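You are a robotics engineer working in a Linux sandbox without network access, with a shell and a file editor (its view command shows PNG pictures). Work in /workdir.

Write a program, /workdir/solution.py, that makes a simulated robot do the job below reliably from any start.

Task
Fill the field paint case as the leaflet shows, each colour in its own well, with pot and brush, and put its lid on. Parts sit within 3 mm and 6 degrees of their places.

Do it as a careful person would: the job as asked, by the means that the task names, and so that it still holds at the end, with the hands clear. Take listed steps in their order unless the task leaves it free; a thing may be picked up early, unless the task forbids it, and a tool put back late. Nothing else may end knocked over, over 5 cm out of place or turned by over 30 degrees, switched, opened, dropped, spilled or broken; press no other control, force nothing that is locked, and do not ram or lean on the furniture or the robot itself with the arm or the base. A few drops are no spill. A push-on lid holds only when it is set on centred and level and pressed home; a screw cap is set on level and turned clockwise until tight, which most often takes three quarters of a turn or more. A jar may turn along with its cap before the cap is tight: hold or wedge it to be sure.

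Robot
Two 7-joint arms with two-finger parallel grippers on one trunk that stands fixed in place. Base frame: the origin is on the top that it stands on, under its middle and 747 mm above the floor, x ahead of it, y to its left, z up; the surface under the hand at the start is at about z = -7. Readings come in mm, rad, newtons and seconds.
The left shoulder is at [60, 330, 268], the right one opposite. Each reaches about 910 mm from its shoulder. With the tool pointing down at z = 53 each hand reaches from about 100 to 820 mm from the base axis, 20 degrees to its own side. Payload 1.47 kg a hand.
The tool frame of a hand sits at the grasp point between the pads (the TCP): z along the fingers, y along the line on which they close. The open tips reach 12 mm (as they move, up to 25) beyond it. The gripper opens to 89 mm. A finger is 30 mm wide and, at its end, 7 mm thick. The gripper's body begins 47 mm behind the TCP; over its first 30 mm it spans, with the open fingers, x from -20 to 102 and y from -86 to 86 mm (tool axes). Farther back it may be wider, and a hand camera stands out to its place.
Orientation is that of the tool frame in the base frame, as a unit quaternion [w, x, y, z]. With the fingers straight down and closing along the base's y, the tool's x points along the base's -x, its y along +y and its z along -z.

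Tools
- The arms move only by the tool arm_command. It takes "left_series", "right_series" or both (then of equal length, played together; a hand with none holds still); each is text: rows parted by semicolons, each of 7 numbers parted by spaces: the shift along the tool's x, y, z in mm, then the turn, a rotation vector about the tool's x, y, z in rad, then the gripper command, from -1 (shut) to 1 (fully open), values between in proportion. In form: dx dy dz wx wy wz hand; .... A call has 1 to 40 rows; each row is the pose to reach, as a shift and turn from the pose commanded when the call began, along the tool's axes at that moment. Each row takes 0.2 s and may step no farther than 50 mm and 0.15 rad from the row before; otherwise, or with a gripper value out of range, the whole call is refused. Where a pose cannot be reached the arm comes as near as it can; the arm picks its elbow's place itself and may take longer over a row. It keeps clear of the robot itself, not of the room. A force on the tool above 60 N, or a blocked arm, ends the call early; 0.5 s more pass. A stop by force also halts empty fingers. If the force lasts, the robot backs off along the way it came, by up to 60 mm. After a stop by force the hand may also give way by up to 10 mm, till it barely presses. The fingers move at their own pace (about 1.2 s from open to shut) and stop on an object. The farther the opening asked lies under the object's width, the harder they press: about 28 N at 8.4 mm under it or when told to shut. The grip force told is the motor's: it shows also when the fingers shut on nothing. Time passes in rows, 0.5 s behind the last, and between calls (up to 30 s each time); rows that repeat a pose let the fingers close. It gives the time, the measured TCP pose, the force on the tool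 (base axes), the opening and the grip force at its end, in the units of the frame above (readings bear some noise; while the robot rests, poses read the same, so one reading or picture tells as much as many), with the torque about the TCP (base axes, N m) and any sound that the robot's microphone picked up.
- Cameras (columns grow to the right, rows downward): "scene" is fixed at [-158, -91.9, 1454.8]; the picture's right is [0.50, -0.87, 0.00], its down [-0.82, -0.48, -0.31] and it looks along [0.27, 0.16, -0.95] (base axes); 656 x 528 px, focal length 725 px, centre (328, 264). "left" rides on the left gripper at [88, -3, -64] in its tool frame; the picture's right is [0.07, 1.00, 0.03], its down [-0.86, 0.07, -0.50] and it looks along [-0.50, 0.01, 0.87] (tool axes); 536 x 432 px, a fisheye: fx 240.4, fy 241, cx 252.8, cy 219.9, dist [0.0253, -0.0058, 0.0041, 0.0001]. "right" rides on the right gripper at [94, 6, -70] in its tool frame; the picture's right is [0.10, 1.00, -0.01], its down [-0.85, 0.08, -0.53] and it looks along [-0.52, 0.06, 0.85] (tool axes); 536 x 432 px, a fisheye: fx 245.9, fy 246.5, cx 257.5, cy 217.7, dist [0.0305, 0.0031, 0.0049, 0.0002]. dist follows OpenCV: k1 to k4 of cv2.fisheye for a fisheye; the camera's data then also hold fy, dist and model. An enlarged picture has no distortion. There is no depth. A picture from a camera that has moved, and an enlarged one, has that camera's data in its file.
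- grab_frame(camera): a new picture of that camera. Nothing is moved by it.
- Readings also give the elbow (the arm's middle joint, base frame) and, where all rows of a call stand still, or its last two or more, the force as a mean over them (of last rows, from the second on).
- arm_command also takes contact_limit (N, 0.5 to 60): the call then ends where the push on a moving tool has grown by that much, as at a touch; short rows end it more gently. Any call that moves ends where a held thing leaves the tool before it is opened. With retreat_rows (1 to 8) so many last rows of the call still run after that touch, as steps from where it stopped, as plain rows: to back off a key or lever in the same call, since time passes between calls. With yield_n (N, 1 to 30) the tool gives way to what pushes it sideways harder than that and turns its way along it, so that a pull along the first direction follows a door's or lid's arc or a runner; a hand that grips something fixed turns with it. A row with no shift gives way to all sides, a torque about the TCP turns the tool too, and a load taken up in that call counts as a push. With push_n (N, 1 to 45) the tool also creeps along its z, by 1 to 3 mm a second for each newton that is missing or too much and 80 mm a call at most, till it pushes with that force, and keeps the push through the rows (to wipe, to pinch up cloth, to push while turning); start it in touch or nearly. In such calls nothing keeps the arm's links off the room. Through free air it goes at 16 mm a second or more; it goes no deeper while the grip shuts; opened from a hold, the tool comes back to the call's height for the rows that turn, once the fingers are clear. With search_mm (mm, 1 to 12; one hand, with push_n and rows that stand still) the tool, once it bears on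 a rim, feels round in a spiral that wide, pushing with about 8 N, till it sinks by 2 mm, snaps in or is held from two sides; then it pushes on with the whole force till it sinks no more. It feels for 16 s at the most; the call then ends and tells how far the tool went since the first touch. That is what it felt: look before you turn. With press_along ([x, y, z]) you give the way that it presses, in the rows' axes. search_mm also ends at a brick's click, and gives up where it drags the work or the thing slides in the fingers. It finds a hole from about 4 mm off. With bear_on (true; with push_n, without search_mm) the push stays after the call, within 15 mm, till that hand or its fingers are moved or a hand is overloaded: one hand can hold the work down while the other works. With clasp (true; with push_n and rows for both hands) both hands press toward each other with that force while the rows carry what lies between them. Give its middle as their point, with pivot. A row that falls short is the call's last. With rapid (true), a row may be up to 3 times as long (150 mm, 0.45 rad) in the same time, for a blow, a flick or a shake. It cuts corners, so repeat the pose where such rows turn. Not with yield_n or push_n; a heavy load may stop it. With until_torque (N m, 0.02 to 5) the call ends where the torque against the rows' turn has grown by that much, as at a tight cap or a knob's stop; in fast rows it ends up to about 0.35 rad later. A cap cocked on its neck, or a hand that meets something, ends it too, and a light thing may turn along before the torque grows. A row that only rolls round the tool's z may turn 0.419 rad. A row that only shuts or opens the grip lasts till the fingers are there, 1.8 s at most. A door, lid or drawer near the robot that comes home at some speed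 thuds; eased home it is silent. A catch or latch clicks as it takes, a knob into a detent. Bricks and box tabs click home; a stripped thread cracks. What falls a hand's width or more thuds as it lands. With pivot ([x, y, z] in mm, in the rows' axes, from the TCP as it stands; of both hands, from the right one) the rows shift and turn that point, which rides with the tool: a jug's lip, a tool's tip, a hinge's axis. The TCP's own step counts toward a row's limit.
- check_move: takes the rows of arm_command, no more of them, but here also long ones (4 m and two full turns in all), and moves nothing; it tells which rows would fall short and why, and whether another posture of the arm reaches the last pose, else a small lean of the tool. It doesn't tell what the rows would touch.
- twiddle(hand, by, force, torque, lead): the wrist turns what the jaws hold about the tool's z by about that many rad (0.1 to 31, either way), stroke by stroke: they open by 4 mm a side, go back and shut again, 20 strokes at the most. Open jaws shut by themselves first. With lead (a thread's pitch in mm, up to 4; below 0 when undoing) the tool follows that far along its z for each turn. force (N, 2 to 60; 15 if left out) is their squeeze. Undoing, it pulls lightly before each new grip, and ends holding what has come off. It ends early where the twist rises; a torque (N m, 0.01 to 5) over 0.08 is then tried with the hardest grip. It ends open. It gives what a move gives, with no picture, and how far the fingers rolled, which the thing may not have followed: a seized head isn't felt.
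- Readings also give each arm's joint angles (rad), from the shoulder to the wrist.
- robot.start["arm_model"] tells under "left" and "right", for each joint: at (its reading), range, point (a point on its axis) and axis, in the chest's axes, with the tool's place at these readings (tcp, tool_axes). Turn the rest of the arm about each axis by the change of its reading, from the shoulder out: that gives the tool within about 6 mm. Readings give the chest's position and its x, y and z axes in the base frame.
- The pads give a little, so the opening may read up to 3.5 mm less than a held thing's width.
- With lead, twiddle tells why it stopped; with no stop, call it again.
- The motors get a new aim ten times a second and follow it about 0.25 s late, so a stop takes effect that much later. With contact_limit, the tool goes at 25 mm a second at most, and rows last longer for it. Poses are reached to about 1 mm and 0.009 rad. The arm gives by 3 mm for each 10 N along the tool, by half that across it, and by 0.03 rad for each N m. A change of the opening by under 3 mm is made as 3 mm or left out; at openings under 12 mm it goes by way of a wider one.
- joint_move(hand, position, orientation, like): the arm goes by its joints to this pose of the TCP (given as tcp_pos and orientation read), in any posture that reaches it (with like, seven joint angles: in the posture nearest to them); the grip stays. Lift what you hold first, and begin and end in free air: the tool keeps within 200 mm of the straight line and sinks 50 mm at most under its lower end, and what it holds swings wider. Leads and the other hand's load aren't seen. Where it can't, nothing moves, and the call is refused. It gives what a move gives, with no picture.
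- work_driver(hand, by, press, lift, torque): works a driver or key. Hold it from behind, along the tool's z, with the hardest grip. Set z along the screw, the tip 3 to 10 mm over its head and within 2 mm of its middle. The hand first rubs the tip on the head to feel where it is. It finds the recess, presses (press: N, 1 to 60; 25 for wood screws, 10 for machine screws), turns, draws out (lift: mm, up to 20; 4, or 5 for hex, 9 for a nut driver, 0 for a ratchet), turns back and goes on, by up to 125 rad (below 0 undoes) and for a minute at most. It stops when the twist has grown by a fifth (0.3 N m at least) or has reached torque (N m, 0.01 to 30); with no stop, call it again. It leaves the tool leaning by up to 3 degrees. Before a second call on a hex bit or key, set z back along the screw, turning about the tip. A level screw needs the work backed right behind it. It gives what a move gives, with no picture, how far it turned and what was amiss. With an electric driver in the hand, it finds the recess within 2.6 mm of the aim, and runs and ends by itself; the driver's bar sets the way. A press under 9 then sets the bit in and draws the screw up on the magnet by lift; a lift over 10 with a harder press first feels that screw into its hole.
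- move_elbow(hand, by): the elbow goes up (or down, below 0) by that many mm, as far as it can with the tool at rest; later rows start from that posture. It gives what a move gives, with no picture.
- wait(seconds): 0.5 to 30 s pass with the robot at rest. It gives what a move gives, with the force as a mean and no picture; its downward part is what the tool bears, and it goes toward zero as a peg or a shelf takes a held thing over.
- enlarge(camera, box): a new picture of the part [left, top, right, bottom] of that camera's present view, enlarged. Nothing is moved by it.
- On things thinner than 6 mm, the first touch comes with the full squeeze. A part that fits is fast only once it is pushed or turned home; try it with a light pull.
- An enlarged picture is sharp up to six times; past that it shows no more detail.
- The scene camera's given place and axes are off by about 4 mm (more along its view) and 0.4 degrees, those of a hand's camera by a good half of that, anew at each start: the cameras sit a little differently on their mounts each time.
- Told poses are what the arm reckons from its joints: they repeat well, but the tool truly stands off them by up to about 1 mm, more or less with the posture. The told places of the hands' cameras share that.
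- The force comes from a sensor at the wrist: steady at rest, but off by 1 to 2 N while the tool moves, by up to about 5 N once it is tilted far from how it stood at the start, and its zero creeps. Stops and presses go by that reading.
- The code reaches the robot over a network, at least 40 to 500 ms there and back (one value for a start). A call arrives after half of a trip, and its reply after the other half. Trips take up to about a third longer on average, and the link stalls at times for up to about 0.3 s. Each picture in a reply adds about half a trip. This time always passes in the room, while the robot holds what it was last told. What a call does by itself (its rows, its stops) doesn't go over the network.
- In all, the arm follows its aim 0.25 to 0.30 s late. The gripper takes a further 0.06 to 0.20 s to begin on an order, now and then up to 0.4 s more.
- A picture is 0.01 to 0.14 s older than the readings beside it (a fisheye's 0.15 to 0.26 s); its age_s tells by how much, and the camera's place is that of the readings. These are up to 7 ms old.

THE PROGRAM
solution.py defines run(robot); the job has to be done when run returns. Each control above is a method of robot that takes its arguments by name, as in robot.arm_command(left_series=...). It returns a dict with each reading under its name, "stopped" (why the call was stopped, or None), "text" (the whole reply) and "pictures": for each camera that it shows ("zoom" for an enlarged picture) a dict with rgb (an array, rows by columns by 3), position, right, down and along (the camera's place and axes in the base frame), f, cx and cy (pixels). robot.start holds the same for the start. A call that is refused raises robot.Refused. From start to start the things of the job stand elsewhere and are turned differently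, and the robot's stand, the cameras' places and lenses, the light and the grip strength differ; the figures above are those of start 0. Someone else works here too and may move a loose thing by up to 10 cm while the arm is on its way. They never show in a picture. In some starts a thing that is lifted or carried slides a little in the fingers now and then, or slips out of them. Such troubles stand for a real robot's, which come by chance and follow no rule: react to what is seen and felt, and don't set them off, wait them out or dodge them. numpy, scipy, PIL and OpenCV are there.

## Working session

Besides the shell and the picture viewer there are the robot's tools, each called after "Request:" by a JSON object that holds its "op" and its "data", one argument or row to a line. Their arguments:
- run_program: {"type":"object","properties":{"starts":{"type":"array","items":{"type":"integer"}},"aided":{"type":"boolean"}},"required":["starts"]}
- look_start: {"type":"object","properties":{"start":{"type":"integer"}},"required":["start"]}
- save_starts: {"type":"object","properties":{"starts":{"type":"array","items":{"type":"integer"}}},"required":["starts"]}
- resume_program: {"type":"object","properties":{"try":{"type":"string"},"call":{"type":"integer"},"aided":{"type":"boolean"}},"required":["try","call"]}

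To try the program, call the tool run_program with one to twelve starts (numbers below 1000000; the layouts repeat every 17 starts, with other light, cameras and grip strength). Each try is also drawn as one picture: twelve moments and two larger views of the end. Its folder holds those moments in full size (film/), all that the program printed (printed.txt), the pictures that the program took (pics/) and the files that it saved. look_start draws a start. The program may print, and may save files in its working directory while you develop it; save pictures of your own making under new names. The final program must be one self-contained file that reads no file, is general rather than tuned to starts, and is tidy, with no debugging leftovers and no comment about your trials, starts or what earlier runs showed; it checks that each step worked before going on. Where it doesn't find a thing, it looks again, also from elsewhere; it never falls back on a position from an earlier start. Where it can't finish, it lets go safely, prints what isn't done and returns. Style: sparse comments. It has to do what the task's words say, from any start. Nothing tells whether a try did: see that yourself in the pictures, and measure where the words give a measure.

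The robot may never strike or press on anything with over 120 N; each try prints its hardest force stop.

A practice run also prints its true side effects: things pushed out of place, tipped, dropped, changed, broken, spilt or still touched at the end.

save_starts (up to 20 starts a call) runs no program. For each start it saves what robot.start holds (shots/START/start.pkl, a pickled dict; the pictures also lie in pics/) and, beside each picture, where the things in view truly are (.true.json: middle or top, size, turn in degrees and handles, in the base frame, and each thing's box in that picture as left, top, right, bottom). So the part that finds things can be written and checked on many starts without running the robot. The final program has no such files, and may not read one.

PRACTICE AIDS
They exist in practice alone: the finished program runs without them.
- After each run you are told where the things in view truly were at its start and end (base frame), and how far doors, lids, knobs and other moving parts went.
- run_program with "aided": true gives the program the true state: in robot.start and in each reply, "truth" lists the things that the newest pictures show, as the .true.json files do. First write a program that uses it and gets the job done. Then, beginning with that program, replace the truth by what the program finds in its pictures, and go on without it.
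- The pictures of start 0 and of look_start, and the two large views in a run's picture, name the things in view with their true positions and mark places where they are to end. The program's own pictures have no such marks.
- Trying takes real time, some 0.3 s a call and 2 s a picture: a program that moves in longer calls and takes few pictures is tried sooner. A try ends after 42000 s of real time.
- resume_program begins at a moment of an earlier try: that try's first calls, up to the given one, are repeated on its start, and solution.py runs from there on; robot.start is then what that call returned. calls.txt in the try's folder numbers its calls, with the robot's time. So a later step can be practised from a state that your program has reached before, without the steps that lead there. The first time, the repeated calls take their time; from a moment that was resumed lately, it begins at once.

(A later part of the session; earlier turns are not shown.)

```bash
cd /workdir && cat src/i_job.py
```

```text
# ---------------------------------------------------------------- the job

class Job:
    def __init__(self, robot):
        self.room = Room([Arm(robot, "right"), Arm(robot, "left")])
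        self.scout, self.planner = Scout(self.room), Planner(self.room)
        self.pans = []
        self.sides = itertools.cycle((0, 90, -90))
        self.corner_sides = itertools.cycle(np.array([(1, 1), (-1, -1), (1, -1), (-1, 1)], float))

    def insist(self, step, *arguments):
        """Do a step of the preparation; after trouble, find the case anew and start it over."""
        for _ in range(4):
            try:
                if self.room.case_in_doubt:
                    self.scout.find_case()
                return step(*arguments)
            except Trouble as trouble:
                self.recover(trouble)
                self.room.case_in_doubt = True
        raise GiveUp("the work place cannot be made out")

    def calibrate_both(self):
        room = self.room
        better, other = sorted(room.arms, key=lambda arm: abs(norm((room.case.p - arm.shoulder)[:2]) - 430))
        self.scout.calibrate(better)
        self.scout.calibrate(other, room.scale)

    def prepare(self):
        room, scout = self.room, self.scout
        self.insist(self.calibrate_both)
        colours, tip_to_pot = self.insist(scout.read_leaflet)
        self.pans = [Pan(number, room.scale, colour) for number, colour in enumerate(colours)]
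        room.parts = self.pans + [Brush(room.scale, tip_to_pot), Pot(room.scale), Lid(room.scale)]
        sightings = self.insist(scout.survey)
        costs = np.array([np.minimum(self.colour_costs(seen), 40) - 20 * seen.quality for seen in sightings]).reshape(-1, len(WELLS))
        for found, number in zip(*linear_sum_assignment(costs)):
            pan, seen = self.pans[number], sightings[found]
            scout.record(pan, seen)
            note("assign", pan.name, pan.pose.p, pan.pose.tilt, seen.quality, seen.colour, pan.colour)

    def colour_costs(self, seen):
        if seen.colour is None:
            return np.full(len(self.pans), 12.0)
        return colour_gaps([seen.colour], [pan.colour for pan in self.pans])[0]

    def could_be(self, part, seen):
        """Whether the sighting is of this part rather than of another pan."""
        if not isinstance(part, Pan):
            return True
        costs = self.colour_costs(seen)
        taken = any(norm(self.room.place(pan).p - seen.pose.p) < 8 for pan in self.pans if not pan.lost and pan is not part)
        return not taken and costs[self.pans.index(part)] < costs.min() + 4

    def sighting(self, arm, part, give=NEARBY):
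        return next((seen for seen in self.scout.examine(arm, part, part.pose, give) if self.could_be(part, seen)), None)

    def believe(self, part, seen):
        if seen is None:
            part.lost = True
            raise Trouble(f"the {part.name} is not where it was")
        self.scout.record(part, seen)

    def see(self, arm, part):
        """Look closely where the part should be."""
        self.believe(part, self.sighting(arm, part))

    def study(self, part):
        """Look at the part aslant, from as many sides as it takes."""
        sightings = []
        for side in itertools.islice(self.sides, 3):
            if len(sightings) < part.looks:
                yaws = side + np.array([0, 25, -25, 50, -50])
                arm = self.scout.face(part.pose.p, 170 + norm(part.high), yaws, (-15, -5, 5, 15, 30, -25))
                sightings += filter(None, [arm and self.sighting(arm, part)])
        self.believe(part, part.crossed(sightings) if sightings else None)

    def search(self, part):
        """Look for a lost part, first near its last place, then over the whole table."""
        room, scout = self.room, self.scout
        last = (part.pose or room.case).at_height(room.board_top).p
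        looks = [(np.maximum(last, [100, -2e3, -2e3]), look) for look in LOOKS]
        for second_look in (False, True):
            places = sorted(scout.table_places(second_look), key=lambda place: norm(place - last))
            looks += [(place, LOOKS[second_look]) for place in places]
        for target, look in looks:
            for _, seen in scout.scan(target, [part], *look)[1]:
                if part.lost and self.could_be(part, seen):
                    scout.record(part, seen)
                elif seen.colour is not None:
                    other = self.pans[self.colour_costs(seen).argmin()]
                    if other is not part and not other.seated:
                        scout.record(other, seen)
            if not part.lost:
                return
        raise GiveUp(f"the {part.name} is nowhere to be seen")

    def choose_grip(self, part):
        barred = []
        for grip in self.planner.grips_for(part):
            arm, tool = grip.arm, part.pose @ grip.tool
            if any(arm is other and tool.near(pose, 8, 8) for other, pose in barred):
                continue
            if self.room.route(arm, tool.backed(HOVER)):
                self.scout.park(self.room.other(arm))
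                if all(arm.may_stand(pose, max(grip.width + 24, 50)) for pose in (tool, tool.backed(HOVER))):
                    return grip
            note("no stand", arm.name, grip.cost)
            barred.append((arm, tool))
        part.lost, part.failed_grips = True, []
        raise Trouble(f"there is no room to take the {part.name}")

    def pick(self, part):
        """Take the part; gives the arm that holds it, or None if it sits in its place already."""
        grip = self.choose_grip(part)
        arm, planned = grip.arm, part.pose
        note("grip", part.name, arm.name, grip.cost, grip.width, grip.spread, rel(Pose(R=FINGERS_DOWN), grip.tool))
        part.failed_grips.append((arm, planned @ grip.tool))
        arm.grip(max(grip.width + 24, 50))
        if not self.scout.travel(arm, (planned @ grip.tool).backed(HOVER)):
            raise Trouble(f"there is no way to the {part.name}")
        if not (part.felt_home and part.near_seat(self.room.case, 6, 8)):
            self.see(arm, part)
        elif self.confirm(arm, part):
            return None
        tool = part.pose @ grip.tool
        if not planned.near(part.pose, 8, 8) or not self.planner.fits(self.room.obstacles(part), tool, grip, 0.0, -0.5):
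            part.failed_grips.pop()
            raise Trouble(f"the {part.name} lies otherwise than it seemed")
        if not arm.can_follow([tool.backed(20), tool]):
            raise Trouble(f"the {arm.name} hand cannot get at the {part.name}")
        arm.opening, part.felt_home = grip.width + 2 * grip.spread, False
        arm.move(tool.backed(22), tool.backed(22))
        arm.approach(tool)
        arm.grip(0)
        note("gap", arm.gap, arm.force)
        if not part.thickness - 3.5 < arm.gap < grip.width + 3:
            arm.grip(grip.width + 2 * grip.spread)
            raise Trouble(f"the fingers missed the {part.name}")
        part.failed_grips.pop()
        arm.part, arm.held, arm.width = part, grip.tool.inv, grip.width
        arm.move(tool + 6 * Z, tool + HOVER * Z, mm=10)
        return arm

    def see_held(self, arm):
        """Look how the part sits in the fingers."""
        part = arm.part
        arm.pause()
        view = arm.look(part.surroundings(arm.pose @ arm.held), masked=False)
        guess = view.tool @ arm.held
        seen = part.fit_held(view, guess, view.tool @ Pose((tip_reach(arm.width) - 4) * Z))
        note("held", part.name, seen.quality, rel(guess, part.like(seen.pose, guess)), arm.gap)
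        if seen.quality > part.likely:
            arm.held = view.tool.inv @ part.like(seen.pose, guess)
        if arm.gap < part.thickness - 3.5:
            raise Trouble(f"the {part.name} has slipped out")
        return seen.quality > part.likely and abs(arm.gap - arm.width) < 3.5

    def let_go(self, arm, spread):
        arm.part.pose, arm.part = arm.pose @ arm.held, None
        arm.grip(arm.width + 2 * spread)
        arm.move(arm.aim.backed(10), arm.aim.backed(HOVER), mm=10)
        arm.grip(max(arm.width + 24, 50))

    def set_down(self, arm):
        """Put the held part on a free spot of the board, to take it anew."""
        part = arm.part
        options = itertools.islice(self.planner.stopovers(arm, part, arm.held, arm.width), 4)
        tool = next((tool for tool in options if self.scout.travel(arm, tool + 45 * Z)), None)
        if tool is None:
            raise Trouble(f"there is no place to set the {part.name} down")
        note("stopover", tool.p, tool.tilt, (tool @ arm.held).tilt)
        arm.approach(tool + 6 * Z)
        arm.move(tool + -3 * Z, mm=1.5, contact_limit=3)
        self.let_go(arm, 6.0)

    def seat(self, arm):
        """Carry the held part over its seat and put it in; tells whether it can go in as it is held."""
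        room, part = self.room, arm.part
        for _ in range(3):
            seating = self.planner.seating(arm, part, arm.held, arm.width)
            hover = seating and room.case @ seating[1] @ arm.held.inv @ Pose(part.vantage)
            if not seating or not (arm.aim.near(hover, 12, 5) or self.scout.travel(arm, hover)):
                return False
            held, case = arm.held, room.case
            if not self.see_held(arm):
                return False
            self.scout.see_case(arm)
            seating = self.planner.seating(arm, part, arm.held, arm.width)
            if seating and held.near(arm.held, 3, 4) and case.near(room.case, 6, 3):
                self.insert(arm, room.case @ seating[1])
                return True
        return False

    def insert(self, arm, place):
        part = arm.part
        for sides in itertools.islice(self.corner_sides, 4):
            entry, *path = [place @ pose @ arm.held.inv for pose in part.way_in(sides)]
            if arm.can_follow([entry, *path]):
                break

        def stands_out():
            foot = corners(part.low, part.high * [1, 1, 0] + part.low * Z)
            return ((place.inv @ arm.pose @ arm.held)(foot) - foot)[:, 2].mean()

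        arm.approach(entry)
        arm.move(*path, mm=0.8, degrees=1.5)
        note("insert", part.name, stands_out(), arm.force, rel(place, arm.pose @ arm.held))
        if stands_out() > 1.5:
            arm.move(*[place.spun(yaw) @ place.inv @ path[-1] for yaw in (2, -2, 0)], degrees=0.7)
            note("wiggle", stands_out(), arm.force, rel(place, arm.pose @ arm.held))
        if stands_out() > part.depth - 1.9:
            raise Trouble(f"the {part.name} did not go in")
        if part.push:
            arm.move(path[-1] + -0.7 * part.push * Z, mm=1.0, contact_limit=part.push)
            note("pressed", stands_out(), arm.force, arm.gap)
            arm.move(arm.aim.at_height(arm.pose.p[2]), mm=3.0)
        part.felt_home = True
        self.let_go(arm, 2.5)
        self.confirm(arm, part)

    def confirm(self, arm, part):
        """Look whether the part sits in its place."""
        if not isinstance(part, Lid):
            self.scout.see_case(arm)
        part.pose = part.like(self.room.case @ part.seat, part.pose)
        self.see(arm, part)
        part.seated = part.sits(self.room.case)
        note("SEATED" if part.seated else "ASKEW", part.name, rel(self.room.case @ part.seat, part.like(part.pose, self.room.case @ part.seat)))
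        return part.seated

    def recover(self, trouble):
        """Note what has left the fingers, and lift the hands clear."""
        print(f"Trying again: {trouble}")
        note("TROUBLE", str(trouble))
        for arm in self.room.arms:
            if arm.parked:
                continue
            with suppress(Trouble):
                arm.play([arm.aim] * 4)
            if arm.part and arm.gap < arm.part.thickness - 3.5:
                arm.part.pose, arm.part.lost, arm.part = arm.pose @ arm.held, True, None
            self.room.case_in_doubt |= arm.part is not None
            if clearance(arm.body(arm.aim), self.room.keep_out(arm)) < 0:
                with suppress(Trouble):
                    arm.move(arm.aim + 25 * Z if arm.part else arm.aim.backed(25), mm=10)

    def try_once(self, part, look_first):
        room = self.room
        arm = room.carrier
        if room.case_in_doubt:
            with suppress(Trouble):
                self.scout.find_case()
        if arm is None:
            if room.case_in_doubt:
                raise GiveUp("the case is nowhere to be seen")
            if part.lost:
                self.search(part)
            if look_first:
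                self.study(part)
            arm = self.pick(part)
        if arm and (room.case_in_doubt or not self.seat(arm)):
            self.see_held(arm)
            self.set_down(arm)

    def put_in(self, part):
        try:
            for attempt in range(14):
                if part.seated:
                    return
                try:
                    self.try_once(part, attempt > 0 or isinstance(part, Brush))
                except Trouble as trouble:
                    self.recover(trouble)
        except GiveUp as reason:
            print(f"Leaving the {part.name} for now: {reason}")
        self.empty_hands()

    def empty_hands(self):
        arm = self.room.carrier
        with suppress(Trouble):
            if arm:
                self.set_down(arm)
        with suppress(Trouble):
            if arm and arm.part:
                arm.move(arm.aim.at_height(self.room.table_top), mm=4.0, contact_limit=3)
        with suppress(Trouble):
            if arm and arm.part:
                self.let_go(arm, 3.0)

    def inspect(self, parts):
        """Look from above whether these parts still sit in their places."""
        room = self.room
        arm = self.scout.face(room.case.p, 190, pitches=(-10, 0, -20, 10, 20, -30))
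        if arm is None:
            raise Trouble("no camera gets above the case")
        self.scout.see_case(arm)
        for part in parts:
            part.pose = room.place(part)
            seen = self.sighting(arm, part, RESTING)
            if seen:
                self.scout.record(part, seen)
            part.seated = bool(seen) and part.sits(room.case)
            note("inspect", part.name, "ok" if part.seated else "ASKEW", rel(room.case @ part.seat, part.like(part.pose, room.case @ part.seat)))

    def work(self):
        self.prepare()
        *contents, lid = self.room.parts
        for _ in range(3):
            for part in contents:
                self.put_in(part)
            self.insist(self.inspect, [part for part in contents if part.seated])
            if all(part.seated for part in contents):
                self.put_in(lid)
                return

    def finish(self):
        self.empty_hands()
        for arm in self.room.arms:
            with suppress(Trouble):
                self.scout.park(arm)
        missing = [part.name for part in self.room.parts if not part.seated]
        if not self.room.parts:
            print("Not done: nothing has been put into the case.")
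        elif missing:
            print("Not done. Not in place: " + ", ".join(missing))
        else:
            print("Done: the case is filled and its lid is on.")


def run(robot):
    job = Job(robot)
    try:
        job.work()
    except (GiveUp, robot.Refused) as reason:
        print(f"Stopping: {reason}")
    finally:
        job.finish()
```

```bash
cd /workdir && cat src/d_shapes.py src/f_parts.py
```

```text
# ---------------------------------------------------------------- the shapes

# Case frame: origin on the white insert, x toward the pot's well, y toward the first row.
CASE_OUTER, CASE_INNER = (246.0, 155.2), (236.8, 146.0)
CASE_TOP, CASE_FOOT, WELL_DEPTH = 17.6, 8.7, 3.4
WELL_SIZE = (21.05, 32.2)
WELLS = [(-97.58 + 26.52 * k, y) for y in (40.81, -9.28) for k in range(6)]
SLOT, SLOT_SIZE = (-31.56, -50.0), (125.2, 11.66)
POT_WELL = (84.24, 15.25)
BOARD_SIZE, BOARD_THICK = (757.0, 312.5), 10.5
# Pans, pot and brush have their origin in the middle; the brush's x runs to its tip.
PAN_SIZE, CAKE_SIZE = (20.8, 32.05, 11.85), (18.75, 29.95)
BAND_LOW, BAND_HIGH, PAN_RIM = -1.45, 4.0, 5.2
POT_RADIUS, POT_BORE, POT_HEIGHT = 18.9, 16.0, 20.0
BRUSH_SIZE, HANDLE_RADIUS, FERRULE = (124.2, 11.3, 11.3), 5.25, 21.2
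# Lid frame: origin on top of the frame, under the knob.
LID_THICK, LID_FOOT = 4.3, 10.0
WINDOW_SIZE, WINDOW_X = (92.95, 127.15), 62.48
KNOB_SIZE = (15.1, 41.35, 19.0)
# The leaflet's picture from above, and the sheet about its middle.
PLAN_SCALE, PRINT_PALENESS = 0.44, 1.25
SHEET_BOX = ([-360, -70, -150], [90, 270, 6])


def case_outline(scale, filled=()):
    """Filled holds the seats (their places) whose edges are covered."""
    outline = Outline("blue", scale)
    holes = {well: rectangle(WELL_SIZE, well, 4) for well in WELLS}
    holes[SLOT], holes[POT_WELL] = rectangle(SLOT_SIZE, SLOT, 4), circle(POT_RADIUS, POT_WELL)
    for place, ring in holes.items():
        if all(norm(seat - place) > 5 for seat in filled):
            outline.wall(ring, -1, -1, -WELL_DEPTH, 0)
    for point, out in rectangle(CASE_INNER, step=7, trim=12):
        outline.level_edge(point, out, CASE_TOP, out, (out, -0.25))
        outline.level_edge(point, out, 0, out, (-out, 0.55))
    for point, out in rectangle(CASE_OUTER, step=5, trim=5):
        outline.level_edge(point, out, CASE_TOP, -out, (-out, 0))
        outline.level_edge(point, out, 1 - CASE_FOOT, -out, (out, 0))
    return outline


def lid_outline(scale):
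    outline = Outline("blue", scale)
    outline.wall(rectangle(CASE_OUTER, step=5, trim=5), 1, -1, -LID_THICK, 0)
    for side in (-1, 1):
        outline.wall(rectangle(WINDOW_SIZE, (side * WINDOW_X, 0), 5, 3), -1, 1, -0.5, 0)
    return outline


def board_outline(scale):
    outline = Outline("warm", scale, 3.0)
    for point, out in rectangle(BOARD_SIZE, step=8, trim=5):
        outline.level_edge(point, out, 0, out)
    return outline


def pan_outline(scale):
    outline = Outline("white", scale, 4.0)
    half = np.array(PAN_SIZE) / 2
    bottom = 0.3 - half[2]
    for point, out in rectangle(CAKE_SIZE, step=2):
        outline.level_edge(point, out, PAN_RIM, out, (Z, 0.2), (out, -0.3))
        outline.level_edge(point, out, PAN_RIM + 0.35, out, (Z + 0.75 * out, 0), (-out, 0.3))
    for point, out in rectangle(PAN_SIZE[:2], step=2):
        outline.level_edge(point - 0.05 * out, out, PAN_RIM, -out, (Z + 0.75 * out, 0), (-out, 0))
        outline.level_edge(point, out, PAN_RIM, -Z, (-Z, 0), (out, 0.4))
        outline.level_edge(point + 0.2 * out, out, BAND_HIGH, Z - out, (Z, 0.5), (out, 0))
        outline.level_edge(point + 0.2 * out, out, BAND_HIGH, Z, (-Z, -0.5), (out, 0.4))
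        outline.level_edge(point + 0.2 * out, out, BAND_LOW, -Z, (out, 0.3))
        outline.level_edge(point, out, bottom, Z, (Z, 0), (out, 0.6))
        outline.level_edge(point, out, bottom, -out, (-Z, 0.2), (-out, 0))
    for out, side in itertools.product((X, Y, -X, -Y), (-1, 1)):
        end = side * np.cross(Z, out)
        for z in np.linspace(bottom + 0.8, BAND_LOW - 0.8, 3):
            outline.add((out + end) * half + z * Z, Z, -end, (out, 0.6), (-end, 0))
    return outline


def pot_outline(scale):
    outline = Outline("bright", scale, 2.5, signed=False)
    for radius in (POT_RADIUS, POT_BORE):
        for point, out in circle(radius, count=72):
            outline.level_edge(point, out, POT_HEIGHT / 2 - 0.7, out)
    return outline


def brush_outline(scale):
    """The red handle: its silhouette, its end and its border with the ferrule."""
    outline = Outline("red", scale, 6.0)
    end, radius = BRUSH_SIZE[0] / 2, HANDLE_RADIUS
    for angle in range(0, 360, 10):
        out = about(X, angle) @ Z
        for x in np.arange(8 - end, FERRULE - 2, 1.5):
            outline.add(x * X + radius * out, X, -out, (out, -0.087), (-out, -0.087))
        outline.add(FERRULE * X + radius * out, np.cross(X, out), -X, (out, 0.55))
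        outline.add(-end * X + 0.62 * radius * out, np.cross(X, out), X, (out, 0.55), (X, 0))
        outline.add(-end * X + 0.62 * radius * out, np.cross(X, out), X, (-out, 0.55), (-X, 0))
    return outline


# ---------------------------------------------------------------- the parts

Sighting = namedtuple("Sighting", "pose quality view colour")
Grip = namedtuple("Grip", "cost tool width arm spread", defaults=(None, 0.0))
NEARBY = (30, 30, 8, 30, 30, 40)


class Part:
    """A loose thing with its seat in the case's frame."""

    twins = [np.eye(3), about(Z, 180)]
    foot = 4.65
    pitches = range(-30, 61, 10)
    inset, engaged, rise, depth = 1.6, 2.0, 2.6, WELL_DEPTH
    likely, sure, margin = 0.38, 0.5, 12.0
    cell, finest, yaws = 1.0, 0.4, [0]
    push, vantage, looks = 6.0, (0, 0, -35), 1

    def __init__(self, name, scale, outline, boxes, place):
        self.name, self.scale, self.outline = name, scale, outline
        self.boxes = np.array(boxes, float) * scale
        self.low, self.high = self.boxes[:, 0].min(0), self.boxes[:, 1].max(0)
        self.seat = Pose(np.multiply(place, scale))
        self.pose, self.lost = None, True
        self.felt_home = self.seated = False
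        self.thickness = min(self.high - self.low)
        self.failed_grips = []

    def surroundings(self, pose):
        return pose(corners(self.low - [self.margin, self.margin, 0], self.high + [self.margin, self.margin, 0]))

    def guesses(self, view, middle, radius):
        """Poses worth a fit, for a part that stands at the height of middle."""
        return likely_places([view], self.outline, middle[2] - self.low[2], middle - radius, middle + radius,
                             self.cell, self.yaws, 3)

    def fit(self, view, guess, give=NEARBY):
        finest = max(self.finest, 1.1 / view.density(guess.p))
        reaches = [reach for reach in (3 * self.cell, 1.5 * self.cell, 0.7) if reach > finest] + [finest]
        return Sighting(*self.outline.fit([view], guess, reaches, give), view, None)

    def fit_held(self, view, guess, pads):
        seen = self.fit(view, guess)
        if seen.quality > 0.55:
            return seen
        slips = [pads @ Pose([x, 0, z], about(Y, pitch)) @ pads.inv for x, z, pitch in grid((-5, 0, 5), (0, 4), (-15, 0, 15))]
        return best_of(self.fit(view, slip @ guess) for slip in slips)

    def squared(self, seen):
        """The sighting with the part lying flat on a face, if the picture allows that as well."""
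        pose = seen.pose
        upward = max([*pose.R.T, *-pose.R.T], key=lambda axis: axis[2])
        R = turn(unit(np.cross(upward, Z)) * np.arccos(min(upward[2], 1.0)))
        top = pose.p + upward * (abs(upward @ pose.R) @ self.high)
        flat = self.fit(seen.view, Pose(top + R @ (pose.p - top), R @ pose.R), LEVEL)
        return flat if flat.quality > seen.quality - 0.04 else seen

    def crossed(self, sightings):
        return sightings[0]

    def like(self, pose, other):
        """The same placement, turned as nearly like the other as the part's symmetry allows."""
        return min((pose @ Pose(R=twin) for twin in self.twins), key=lambda twin: twin.apart(other)[1])

    def near_seat(self, case, mm, degrees):
        return self.like(self.pose, case @ self.seat).near(case @ self.seat, mm, degrees)

    def sits(self, case):
        return self.near_seat(case, 2.3, 4.0)

    def grips(self, pose, square):
        """Ways to take the part as it lies. Square ones leave its foot free for the seat."""
        options = grid((0, 7, -7), (0, 2, -2, 5, -5), (0, 1, 2, 3)) if square else grid(self.pitches, range(-12, 13, 4), (0, 2.5))
        for cost, handle, half in self.handles(square):
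            half = np.multiply(half, self.scale)
            face = grid(np.linspace(-0.9, 0.9, 7), [0], np.linspace(-0.95, 0.95, 20)) * half
            tips = grid((-15, 15), (-half[1] - 9, half[1] + 9), [0])
            up = Z if square else (pose @ handle).R[2]
            for pitch, shift, back in options:
                pads = Pose(R=FINGERS_DOWN @ about(Y, pitch)) @ Pose(shift * X)
                lean = 180 - (pose @ handle @ pads).tilt
                if lean > 62:
                    continue
                room = (pads(tips) @ up).min() + abs(up) @ half - (self.foot if square else 2.5)
                pads = pads.backed(back - min(room / -(pads.R[:, 2] @ up), 6.0))
                local = pads.inv(face)
                share = np.mean((abs(local[:, 0]) < 14) & (local[:, 2] < 0))
                if share >= (0.25 if square else 0.18):
                    effort = cost + 30 * max(0.0, 0.6 - share) + 0.2 * abs(shift) + back + lean / 8 + square * abs(pitch)
                    yield Grip(effort, handle @ pads.backed(tip_reach(2 * half[1])), 2 * half[1])

    def corner(self, sides):
        return np.r_[sides * self.high[:2], self.low[2]]

    def way_in(self, sides):
        """Poses in the seat's frame: one corner dips in and finds the walls, then the rest follows."""
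        corner, (length, width, _) = self.corner(sides), self.high - self.low
        tilt = self.rise * np.array([-sides[1] / width, sides[0] / length, 0])
        low = self.depth - self.engaged
        for out, height, tilted in ((-self.inset, self.depth + 2.5, 1), (-self.inset, low, 1), (1.0, low, 1),
                                    (1.3, low, 0), (0, -0.5, 0)):
            R = turn(tilted * tilt)
            yield Pose(corner + np.r_[out * sides, height] - R @ corner, R)


class Pan(Part):
    pitches = range(-170, 181, 10)

    def __init__(self, number, scale, colour):
        half = np.array(PAN_SIZE) / 2
        super().__init__(f"pan {number + 1}", scale, pan_outline(scale), [(-half, half)],
                         [*WELLS[number], half[2] - WELL_DEPTH])
        self.colour = colour

    def guesses(self, view, middle, radius):
        patches = even_patches(view, middle[2] + PAN_SIZE[2] * self.scale)
        return [guess for quad in patches for guess in pan_guesses(view, quad, middle[2], self.scale)]

    def fit(self, view, guess, give=NEARBY):
        pose, quality, _, _ = super().fit(view, guess, give)
        if unit(pose.inv(view.camera.p))[2] < -0.3:
            underside = view.colours(pose(grid((-6, 0, 6), (-10, 0, 10), [self.low[2]])))
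            is_white = len(underside) and np.median(underside.min(1) - 0.65 * underside.max(1)) > 0
            quality *= 1.0 if is_white else 0.5
        return Sighting(pose, quality, view, pan_colour(view, pose, self.scale))

    def handles(self, square):
        """Places for the pads: the cost, a frame whose y is the closing line, and half the size there."""
        width, length, height = np.array(PAN_SIZE) / 2
        for spin in (0, 180):
            yield 0, Pose().spun(spin), (width, length, height)
            yield 8, Pose().spun(spin + 90), (length, width, height)
            for side in () if square else (-1, 1):
                yield 25, Pose().spun(spin + side * bearing((length, width))), (4, np.hypot(width, length), height)


class Pot(Part):
    twins = [about(Z, spin) for spin in range(0, 360, 30)]
    foot, likely = 6.5, 0.55

    def __init__(self, scale):
        super().__init__("pot", scale, pot_outline(scale), round_boxes(POT_RADIUS, -POT_HEIGHT / 2, POT_HEIGHT / 2),
                         [*POT_WELL, POT_HEIGHT / 2 - WELL_DEPTH])

    def like(self, pose, other):
        return pose.spun((pose.inv @ other).yaw)

    def corner(self, sides):
        return super().corner(unit(sides))

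    def handles(self, square):
        for twin in self.twins:
            yield 0, Pose(R=twin), (8, POT_RADIUS, POT_HEIGHT / 2)


class Brush(Part):
    twins = [about(X, roll) for roll in (0, 8, -8, 14, -14)]
    foot, pitches = 1.4, (0, 15, -15, 30)
    cell, finest, yaws = 2.0, 2.2, range(0, 180, 6)
    push, looks = 0.0, 3

    def __init__(self, scale, tip_to_pot):
        half = np.array(BRUSH_SIZE) / 2
        super().__init__("brush", scale, brush_outline(scale), [(-half, half)], [*SLOT, half[2] - WELL_DEPTH])
        self.seat = self.seat.spun(0 if tip_to_pot else 180)

    def likeness(self, view, pose):
        """How well the colours along the axis agree: a red handle, gold before it and no red behind it."""
        xs = np.arange(-BRUSH_SIZE[0] / 2 - 11, FERRULE + 16, 2.0)
        pixels = view.project(pose(grid(xs, (-3, 0, 3), [0]) * self.scale)).reshape(-1, 3, 2)
        _, green, blue = sample(view.rgb, pixels).mean(1).T
        red = sample(view.red, pixels).max(1) > 35
        agrees = np.where(xs > FERRULE, ~red & (green > 1.35 * blue), red == (xs > -BRUSH_SIZE[0] / 2))
        return np.where(view.shows(pixels[:, 1]), agrees, 0.6).mean()

    def fit(self, view, guess, give=NEARBY):
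        """One picture tells neither the height nor the tilt of so thin a thing."""
        pose = super().fit(view, guess, RESTING).pose
        slid = [pose @ Pose(x * X, about(Z, spin)) for x in sorted(range(-60, 61, 4), key=abs) for spin in (0, 180)]
        seen = super().fit(view, max(slid, key=lambda pose: self.likeness(view, pose)), RESTING)
        return seen._replace(quality=seen.quality * min(1.0, self.likeness(view, seen.pose) / 0.8) ** 3)

    def fit_held(self, view, guess, pads):
        """The jaws keep the brush straight, but it may slide along itself."""
        slid = [Part.fit(self, view, guess @ Pose(x * X), SLIDING) for x in (0, 8, -8, 16, -16)]
        return max(slid, key=lambda seen: seen.quality - 0.002 * norm(seen.pose.p - guess.p))

    def squared(self, seen):
        return seen

    def crossed(self, sightings):
        """One sighting out of several from different sides, which fix height and tilt."""
        best = max(sightings, key=lambda seen: seen.quality)
        rays = [unit(seen.pose.p - seen.view.camera.p) for seen in sightings]
        if np.ptp([bearing((ray @ best.pose.R)[:0:-1] * -1) for ray in rays]) < 15:
            return best
        across = [1.01 * np.eye(3) - np.outer(ray, ray) for ray in rays]
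        middle = np.linalg.solve(sum(across), sum(weight @ seen.pose.p for weight, seen in zip(across, sightings)))
        pose, quality = self.outline.fit([seen.view for seen in sightings], Pose(middle, best.pose.R), (8, 4, self.finest))
        note("crossed", len(sightings), pose.p, quality, rel(best.pose, self.like(pose, best.pose)), [round(bearing((ray @ best.pose.R)[:0:-1] * -1)) for ray in rays])
        return best._replace(pose=pose, quality=quality) if quality > self.sure else best

    def like(self, pose, other):
        _, y, z = pose.R.T @ other.R[:, 2]
        return pose @ Pose(R=turn(np.arctan2(-y, z) * X))

    def handles(self, square):
        for x, spin in itertools.product(range(-44, 13, 6), (0, 180)):
            yield abs(x + 8) / 3, Pose(x * self.scale * X).spun(spin), (12, BRUSH_SIZE[1] / 2, BRUSH_SIZE[2] / 2)

    def way_in(self, sides):
        return [Pose([0.4, 0, 6]), Pose([0.4, 0, -0.7])]


class Lid(Part):
    foot, pitches = 4.0, (0, 15, -15, 30)
    inset, engaged, rise, depth = 2.0, 3.0, 4.5, LID_FOOT - LID_THICK
    cell, yaws = 2.5, range(0, 180, 4)
    push, vantage = 45.0, (-40, 0, -60)

    def __init__(self, scale):
        (x, y), (window_x, window_y) = np.array(CASE_OUTER) / 2, np.array(WINDOW_SIZE) / 2
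        knob = np.array(KNOB_SIZE) / 2
        bars = [(-x, -y, x, -window_y), (-x, window_y, x, y), (-x, -y, -WINDOW_X - window_x, y),
                (WINDOW_X + window_x, -y, x, y), (window_x - WINDOW_X, -y, WINDOW_X - window_x, y)]
        boxes = [([*bar[:2], -LID_FOOT], [*bar[2:], 0]) for bar in bars]
        boxes += [([-x, -y, -LID_FOOT], [x, y, -LID_THICK]), (knob * [-1, -1, 0], knob * [1, 1, 2])]
        super().__init__("lid", scale, lid_outline(scale), boxes, [0, 0, CASE_TOP + LID_THICK])
        self.thickness = KNOB_SIZE[0] * scale

    def sits(self, case):
        """The lid hides the case, but only lies this low with its foot inside the walls."""
        seat, rim = case @ self.seat, corners(self.low, self.high)
        offsets = self.like(self.pose, seat)(rim) - seat(rim)
        return norm(offsets).max() < 8 and abs(offsets[:, 2]).max() < 2.5

    def handles(self, square):
        width, length, height = np.array(KNOB_SIZE) / 2
        for spin in (0, 180):
            yield 0, Pose(height * self.scale * Z).spun(spin + 90), (length, width, height)
            yield 25, Pose(height * self.scale * Z).spun(spin), (width, length, height)
```

View /tmp/a.png

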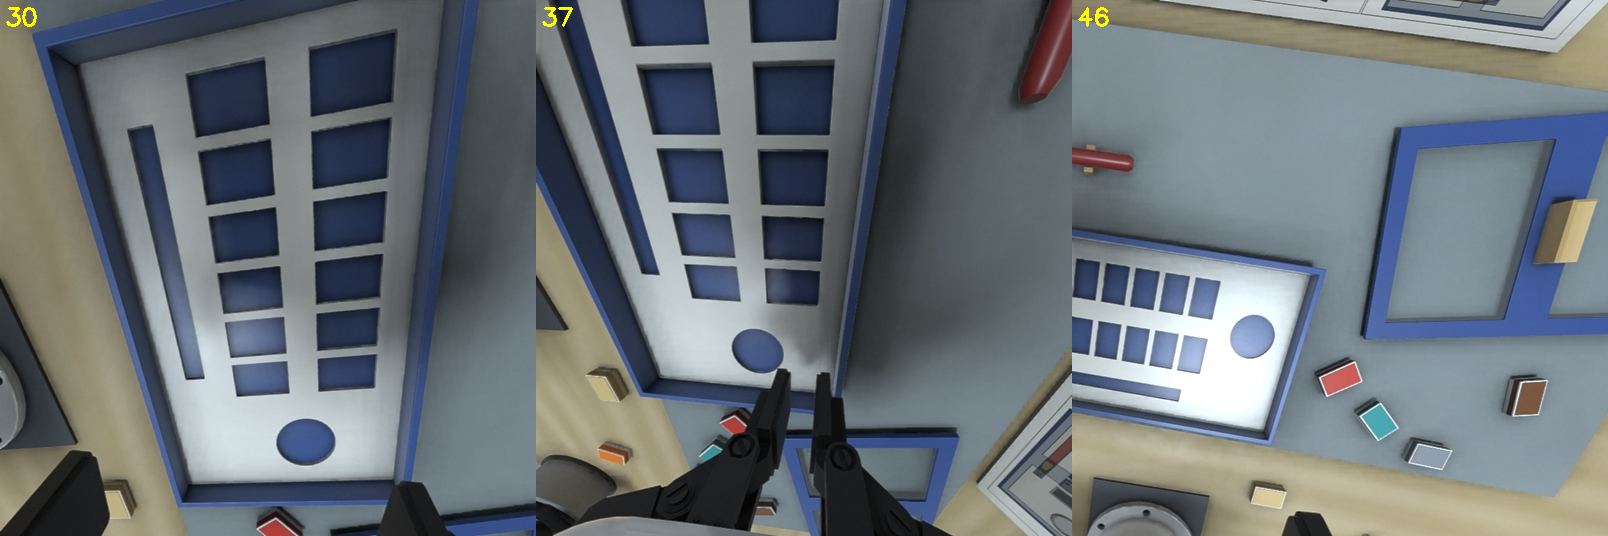

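```bash
cd /workdir && ls runs | tail -12; head -40 runs/024_start14/notes.txt | cut -c1-200; cat dev/l.py dev/pp.py dev/ed.py dev/sum.py
```

```text
023_start10
023_start11
023_start12
023_start6
023_start8
023_start9
024_start14
024_start15
024_start16
024_start7
024_start8
024_start9
#6 t9 find case 0.85 [303.55 349.86  12.87] -91.35
#30 t37 calib left 5 0.65 245.01
#37 t47 case 0.67 [-0.1  0.1 -0.1  0.  -0.   0.1]
#38 t50 TROUBLE the left hand met something
#46 t61 find case 0.63 [304.53 348.54  15.7 ] -91.30
#69 t86 calib left 5 0.64 245.59
#76 t95 case 0.67 [ 0.2 -0.1  0.2  0.  -0.   0.1]
#79 t101 touch 0.22
#110 t139 calib right 5 0.60 245.59
#117 t148 case 0.67 [-0.3  0.   0.1  0.  -0.  -0.1]
#120 t154 touch 0.34
#127 t166 leaflet True [168.5 262.6  25.8  60.   -0.2  -0.1]
#128 t166 CHECK left hand would fall short: row 1 (row 1: joint 2, 7 at its end (1 is at the shoulder); short by 326.0 mm and 1.047 rad; another posture of the arm reaches the last pose)
#133 t173 exam pan 12 [277.   517.93  14.79] 0.83 0.64 [-0.8 -0.3 -1.8 -0.5 -0.1  0.3]
#134 t173 exam pan 12 [272.78 676.04  14.12] 0.82 0.61 [ 0.3 -0.2 -1.4 -0.1 -2.2  0. ]
#135 t173 exam pan 12 [193.   529.69  14.45] 0.74 2.13 [-3.2 -2.4 -7.1 -4.6 -2.9  3. ]
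#136 t173 exam pan 12 [258.01 612.06  14.38] 0.78 0.72 [-0.1  0.2 -1.3  0.5 -0.6 -0.2]
#137 t173 exam pan 12 [131.12 568.9    9.29] 0.77 1.87 [-1.7  1.4 -4.5  1.7 -0.1 -0.8]
#142 t182 exam pan 12 [364.99 660.93  14.76] 0.69 0.28 [-0.2  0.  -0.8 -0.1  2.2 -0. ]
#143 t182 exam pan 12 [273.17 676.12  15.75] 0.72 0.75 [-0.9  0.4 -2.4  0.9 -0.3 -0.4]
#144 t182 exam pan 12 [259.3  620.18  20.41] 0.73 1.10 [-25.   26.3  44.6  53.5 -73.1  42.7]
#145 t182 exam pan 12 [444.94 495.84  23.28] 0.35 88.84 [-0.7 -0.   0.4 -0.3 -0.6 -0.7]
#146 t182 exam pot [483.27 527.69  18.15] 0.80 0.04 [ 0.  -0.2 -0.1 -0.4 -0.1  0.1]
#151 t191 exam pan 12 [277.73 516.91  15.82] 0.76 0.30 [ 0.2  0.8 -2.1  0.2 -0.5 -0. ]
#152 t191 exam pan 12 [346.87 392.23  15.44] 0.55 179.40 [ -51.5   -1.8   15.1 -136.8    0.7   38.3]
#153 t191 exam brush [439.24 448.91  13.88] 0.86 0.00 [-0.1 -0.1  0.   0.   0.  -0. ]
#154 t191 exam lid [306.8  352.05  24.47] 0.35 3.60 [ 10.6  -2.3 -57.7 -16.  -14.7  -1.9]
#159 t199 exam pan 12 [277.25 517.58  13.89] 0.82 2.41 [-0.2 -0.3 -0.8 -2.4  2.2  0.2]
#160 t199 exam pan 12 [194.68 524.19   9.63] 0.72 16.89 [ -1.9   1.8  -3.4  26.  -26.1 175.7]
#161 t199 exam pan 12 [129.7  566.81  11.82] 0.75 1.56 [   4.2    6.2   -8.9   33.6   55.5 -165.9]
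#162 t199 exam pan 12 [256.36 605.49  19.54] 0.82 2.30 [ -1.6  -5.3  -8.6 -75.7   5.3   5.6]
#163 t199 exam lid [296.16 363.86  20.41] 0.32 39.67 [-0.9  0.   0.2  0.1 -0.7  0. ]
#164 t199 CHECK left hand would fall short: row 1 (row 1: the arm would meet the robot's body; short by 150.0 mm and 0.401 rad; another posture of the arm reaches the last pose)
#169 t210 exam pan 12 [291.43 179.83  14.88] 0.83 1.56 [-54.5 -18.2  -3.    0.3  -1.2 102.7]
#170 t210 exam pan 12 [257.05 134.34  15.84] 0.76 0.47 [   3.5  -56.8   -3.4    0.1    1.  -103.1]
#171 t210 exam pan 12 [156.44 206.11  10.65] 0.82 0.41 [ -2.4   4.2  -5.9  18.8 -45.1 170.7]
#172 t210 exam pan 12 [106.69  90.99  10.96] 0.73 3.67 [-2.4 -0.1 -4.6 -0.5 -2.5  0.3]
#173 t210 exam pan 12 [232.52  92.02  14.63] 0.76 2.18 [ -1.7 -17.3   8.9 -50.    5.2  -9. ]
#174 t210 exam pan 12 [231.92  79.81  21.19] 0.76 1.24 [  -3.6   10.9   -4.   -33.2  124.2 -125.7]
#175 t210 exam lid [284.77 348.53  17.2 ] 0.35 52.55 [ 0.1  1.  -2.   0.6  0.1  0. ]
import pickle,sys,numpy as np
np.set_printoptions(precision=2,suppress=True,linewidth=170)
st,log=pickle.load(open(sys.argv[1]+'/log.pkl','rb'))
for i in range(int(sys.argv[2]),int(sys.argv[3])+1):
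    n,k,r=log[i-1]
    print(i,n,{a:(np.round(b,2) if isinstance(b,list) else (b[:60] if isinstance(b,str) else b)) for a,b in k.items()})
    if isinstance(r,dict) and 'right_tcp_pos' in r:
        for h in ('right','left'):
            if k.get('hand')==h or h+'_series' in k: print('    ',r[h+'_tcp_pos'],r[h+'_joint angles'],r[h+'_elbow'],r[h+'_force'],r[h+'_finger_gap'],r['stopped'])
import pickle,sys,glob,cv2
sys.path.insert(0,'/workdir/dev'); from mont import mont
run=sys.argv[1]; st,log=pickle.load(open(run+'/log.pkl','rb'))
pics=sorted(glob.glob(run+'/pics/*_zoom.png'),key=lambda f:int(f.split('/')[-1].split('_')[0]))
idx=[i+1 for i,l in enumerate(log) if l[0]=='enlarge' and not isinstance(l[2],str)]
ims=[]
for c in map(int,sys.argv[2:]):
    j=min(range(len(idx)),key=lambda j:abs(idx[j]-c)); im=cv2.imread(pics[j])[:,:,::-1].copy(); cv2.putText(im,str(idx[j]),(5,25),0,0.8,(255,255,0),2); ims.append(im)
mont(ims,min(3,len(ims)))
def sub(name,*pairs):
    import glob
    p=glob.glob('/workdir/src/'+name+'*.py')[0]; s=open(p).read()
    for pair in pairs:
        if len(pair)==2:
            assert s.count(pair[0])==1,(s.count(pair[0]),pair[0]); s=s.replace(*pair)
        else:
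            a=s.index(pair[0]); b=s.index(pair[1],a+1) if pair[1] else len(s); s=s[:a]+pair[2]+s[b:]
    open(p,'w').write(s)
import sys,glob,re
for d in sorted(glob.glob('/workdir/runs/%03d_*'%int(sys.argv[1]))):
    if len(sys.argv)>2 and d.split('start')[-1] not in sys.argv[2:]: continue
    L=open(d+'/notes.txt').read().splitlines(); print('==',d.split('/')[-1],'seated',sum('SEATED' in l for l in L),L[-1][:80])
    last=None;n=0
    for l in L:
        if re.search('TROUBLE|ASKEW|STOP|REFUSED|SOUND|wiggle|stopover|Error',l):
            key=l.split(' ',2)[-1]
            if key!=last and n<25: print('  ',l[:130]); n+=1
            last=key
```

```bash
cd /workdir && python dev/l.py runs/024_start14 35 40; python dev/l.py runs/024_start14 76 80; python dev/sum.py 24 8 15 16 | grep -i "==\|met some"
```

```text
35 arm_command {'left_series': '0.00000 0.00000 5.00000 0.00000 0.00000 0.00000 -0.68468;0.0', 'contact_limit': 7}
     [355.3, 263.4, 75.7] [0.211, -0.269, 0.012, 2.822, 0.009, 0.592, 1.759] [33.1, 334.9, 564.1] [0.1, -0.1, 0.2] 14.0 None
36 arm_command {'left_series': '0.00000 0.00000 0.00000 0.00000 0.00000 0.00000 -0.68468'}
     [355.3, 263.4, 75.7] [0.211, -0.269, 0.012, 2.822, 0.009, 0.592, 1.759] [33.1, 334.9, 564.1] [0.3, -0.2, 0.0] 14.0 None
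37 enlarge {'camera': 'left', 'box': array([ 76,  39, 463, 273])}
38 arm_command {'left_series': '0.03254 0.03918 4.51911 -0.00000 -0.00000 -0.00019 -0.68468;', 'contact_limit': 7}
     [356.4, 263.3, 51.1] [0.208, -0.176, 0.016, 2.838, 0.009, 0.478, 1.759] [59.9, 328.9, 565.9] [-0.5, -0.3, 1.4] 13.6 stopped in row 6 (left hand): the force on the tool changed by as much as was asked; the commanded pose now lies on the row's line, as far along as the tool got
39 arm_command {'left_series': '0.00000 0.00000 0.00000 0.00000 0.00000 0.00000 -0.68468;0.0'}
     [355.3, 263.0, 51.2] [0.208, -0.18, 0.016, 2.84, 0.01, 0.48, 1.759] [58.9, 328.9, 565.9] [-0.2, -0.2, 0.7] 14.0 None
40 arm_command {'left_series': '0.00000 0.00000 -8.33333 0.00000 0.00000 0.00000 -0.68468;0.'}
     [355.0, 263.2, 75.2] [0.206, -0.272, 0.017, 2.826, 0.012, 0.586, 1.758] [31.7, 334.9, 563.9] [0.1, -0.3, 0.0] 14.0 None
76 enlarge {'camera': 'left', 'box': array([ 76,  39, 463, 272])}
77 arm_command {'left_series': '-0.01622 0.01052 4.46528 -0.00000 -0.00000 -0.00033 -0.68468', 'contact_limit': 7}
     [354.8, 263.3, 49.3] [0.202, -0.173, 0.021, 2.843, 0.012, 0.471, 1.759] [61.1, 328.9, 566.1] [-1.1, -0.9, 0.4] 13.2 None
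78 arm_command {'left_series': '0.00000 -0.00000 1.44444 0.00000 0.00000 0.00000 -0.68468;0.', 'contact_limit': 3}
     [354.8, 263.1, 40.9] [0.201, -0.14, 0.023, 2.845, 0.01, 0.435, 1.761] [71.0, 327.0, 564.9] [-0.3, -0.7, 1.3] 13.6 stopped in row 8 (left hand): the force on the tool changed by as much as was asked; the commanded pose now lies on the row's line, as far along as the tool got
79 arm_command {'left_series': '-0.00001 0.00004 -17.65278 0.00000 0.00000 0.00000 -0.68468;'}
     [354.4, 263.4, 76.2] [0.199, -0.278, 0.024, 2.829, 0.016, 0.586, 1.758] [30.9, 335.1, 563.9] [-0.3, -0.4, 0.0] 13.6 None
80 arm_command {'left_series': '-0.00001 0.00004 -20.00000 0.00000 0.00000 0.00000 -0.68468;'}
     [354.8, 263.5, 116.7] [0.195, -0.405, 0.028, 2.786, 0.017, 0.757, 1.754] [-5.9, 341.9, 557.9] [0.4, -0.4, 0.5] 13.6 None
== 024_start15 seated 15 #973 t1283 SEATED lid [-0.3 -0.8  0.7 -0.  -0.   0.1]
== 024_start16 seated 16 #1122 t1294 SEATED lid [ 0.1 -0.1  0.8 -0.   0.   0.1]
   #851 t986 TROUBLE the right hand met something
   #880 t1019 TROUBLE the left hand met something
   #909 t1054 TROUBLE the right hand met something
   #970 t1132 TROUBLE the left hand met something
== 024_start8 seated 15 #796 t1011 SEATED lid [-0.7 -0.1  0.9 -0.   0.  -0. ]
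   #675 t862 TROUBLE the right hand met something
```

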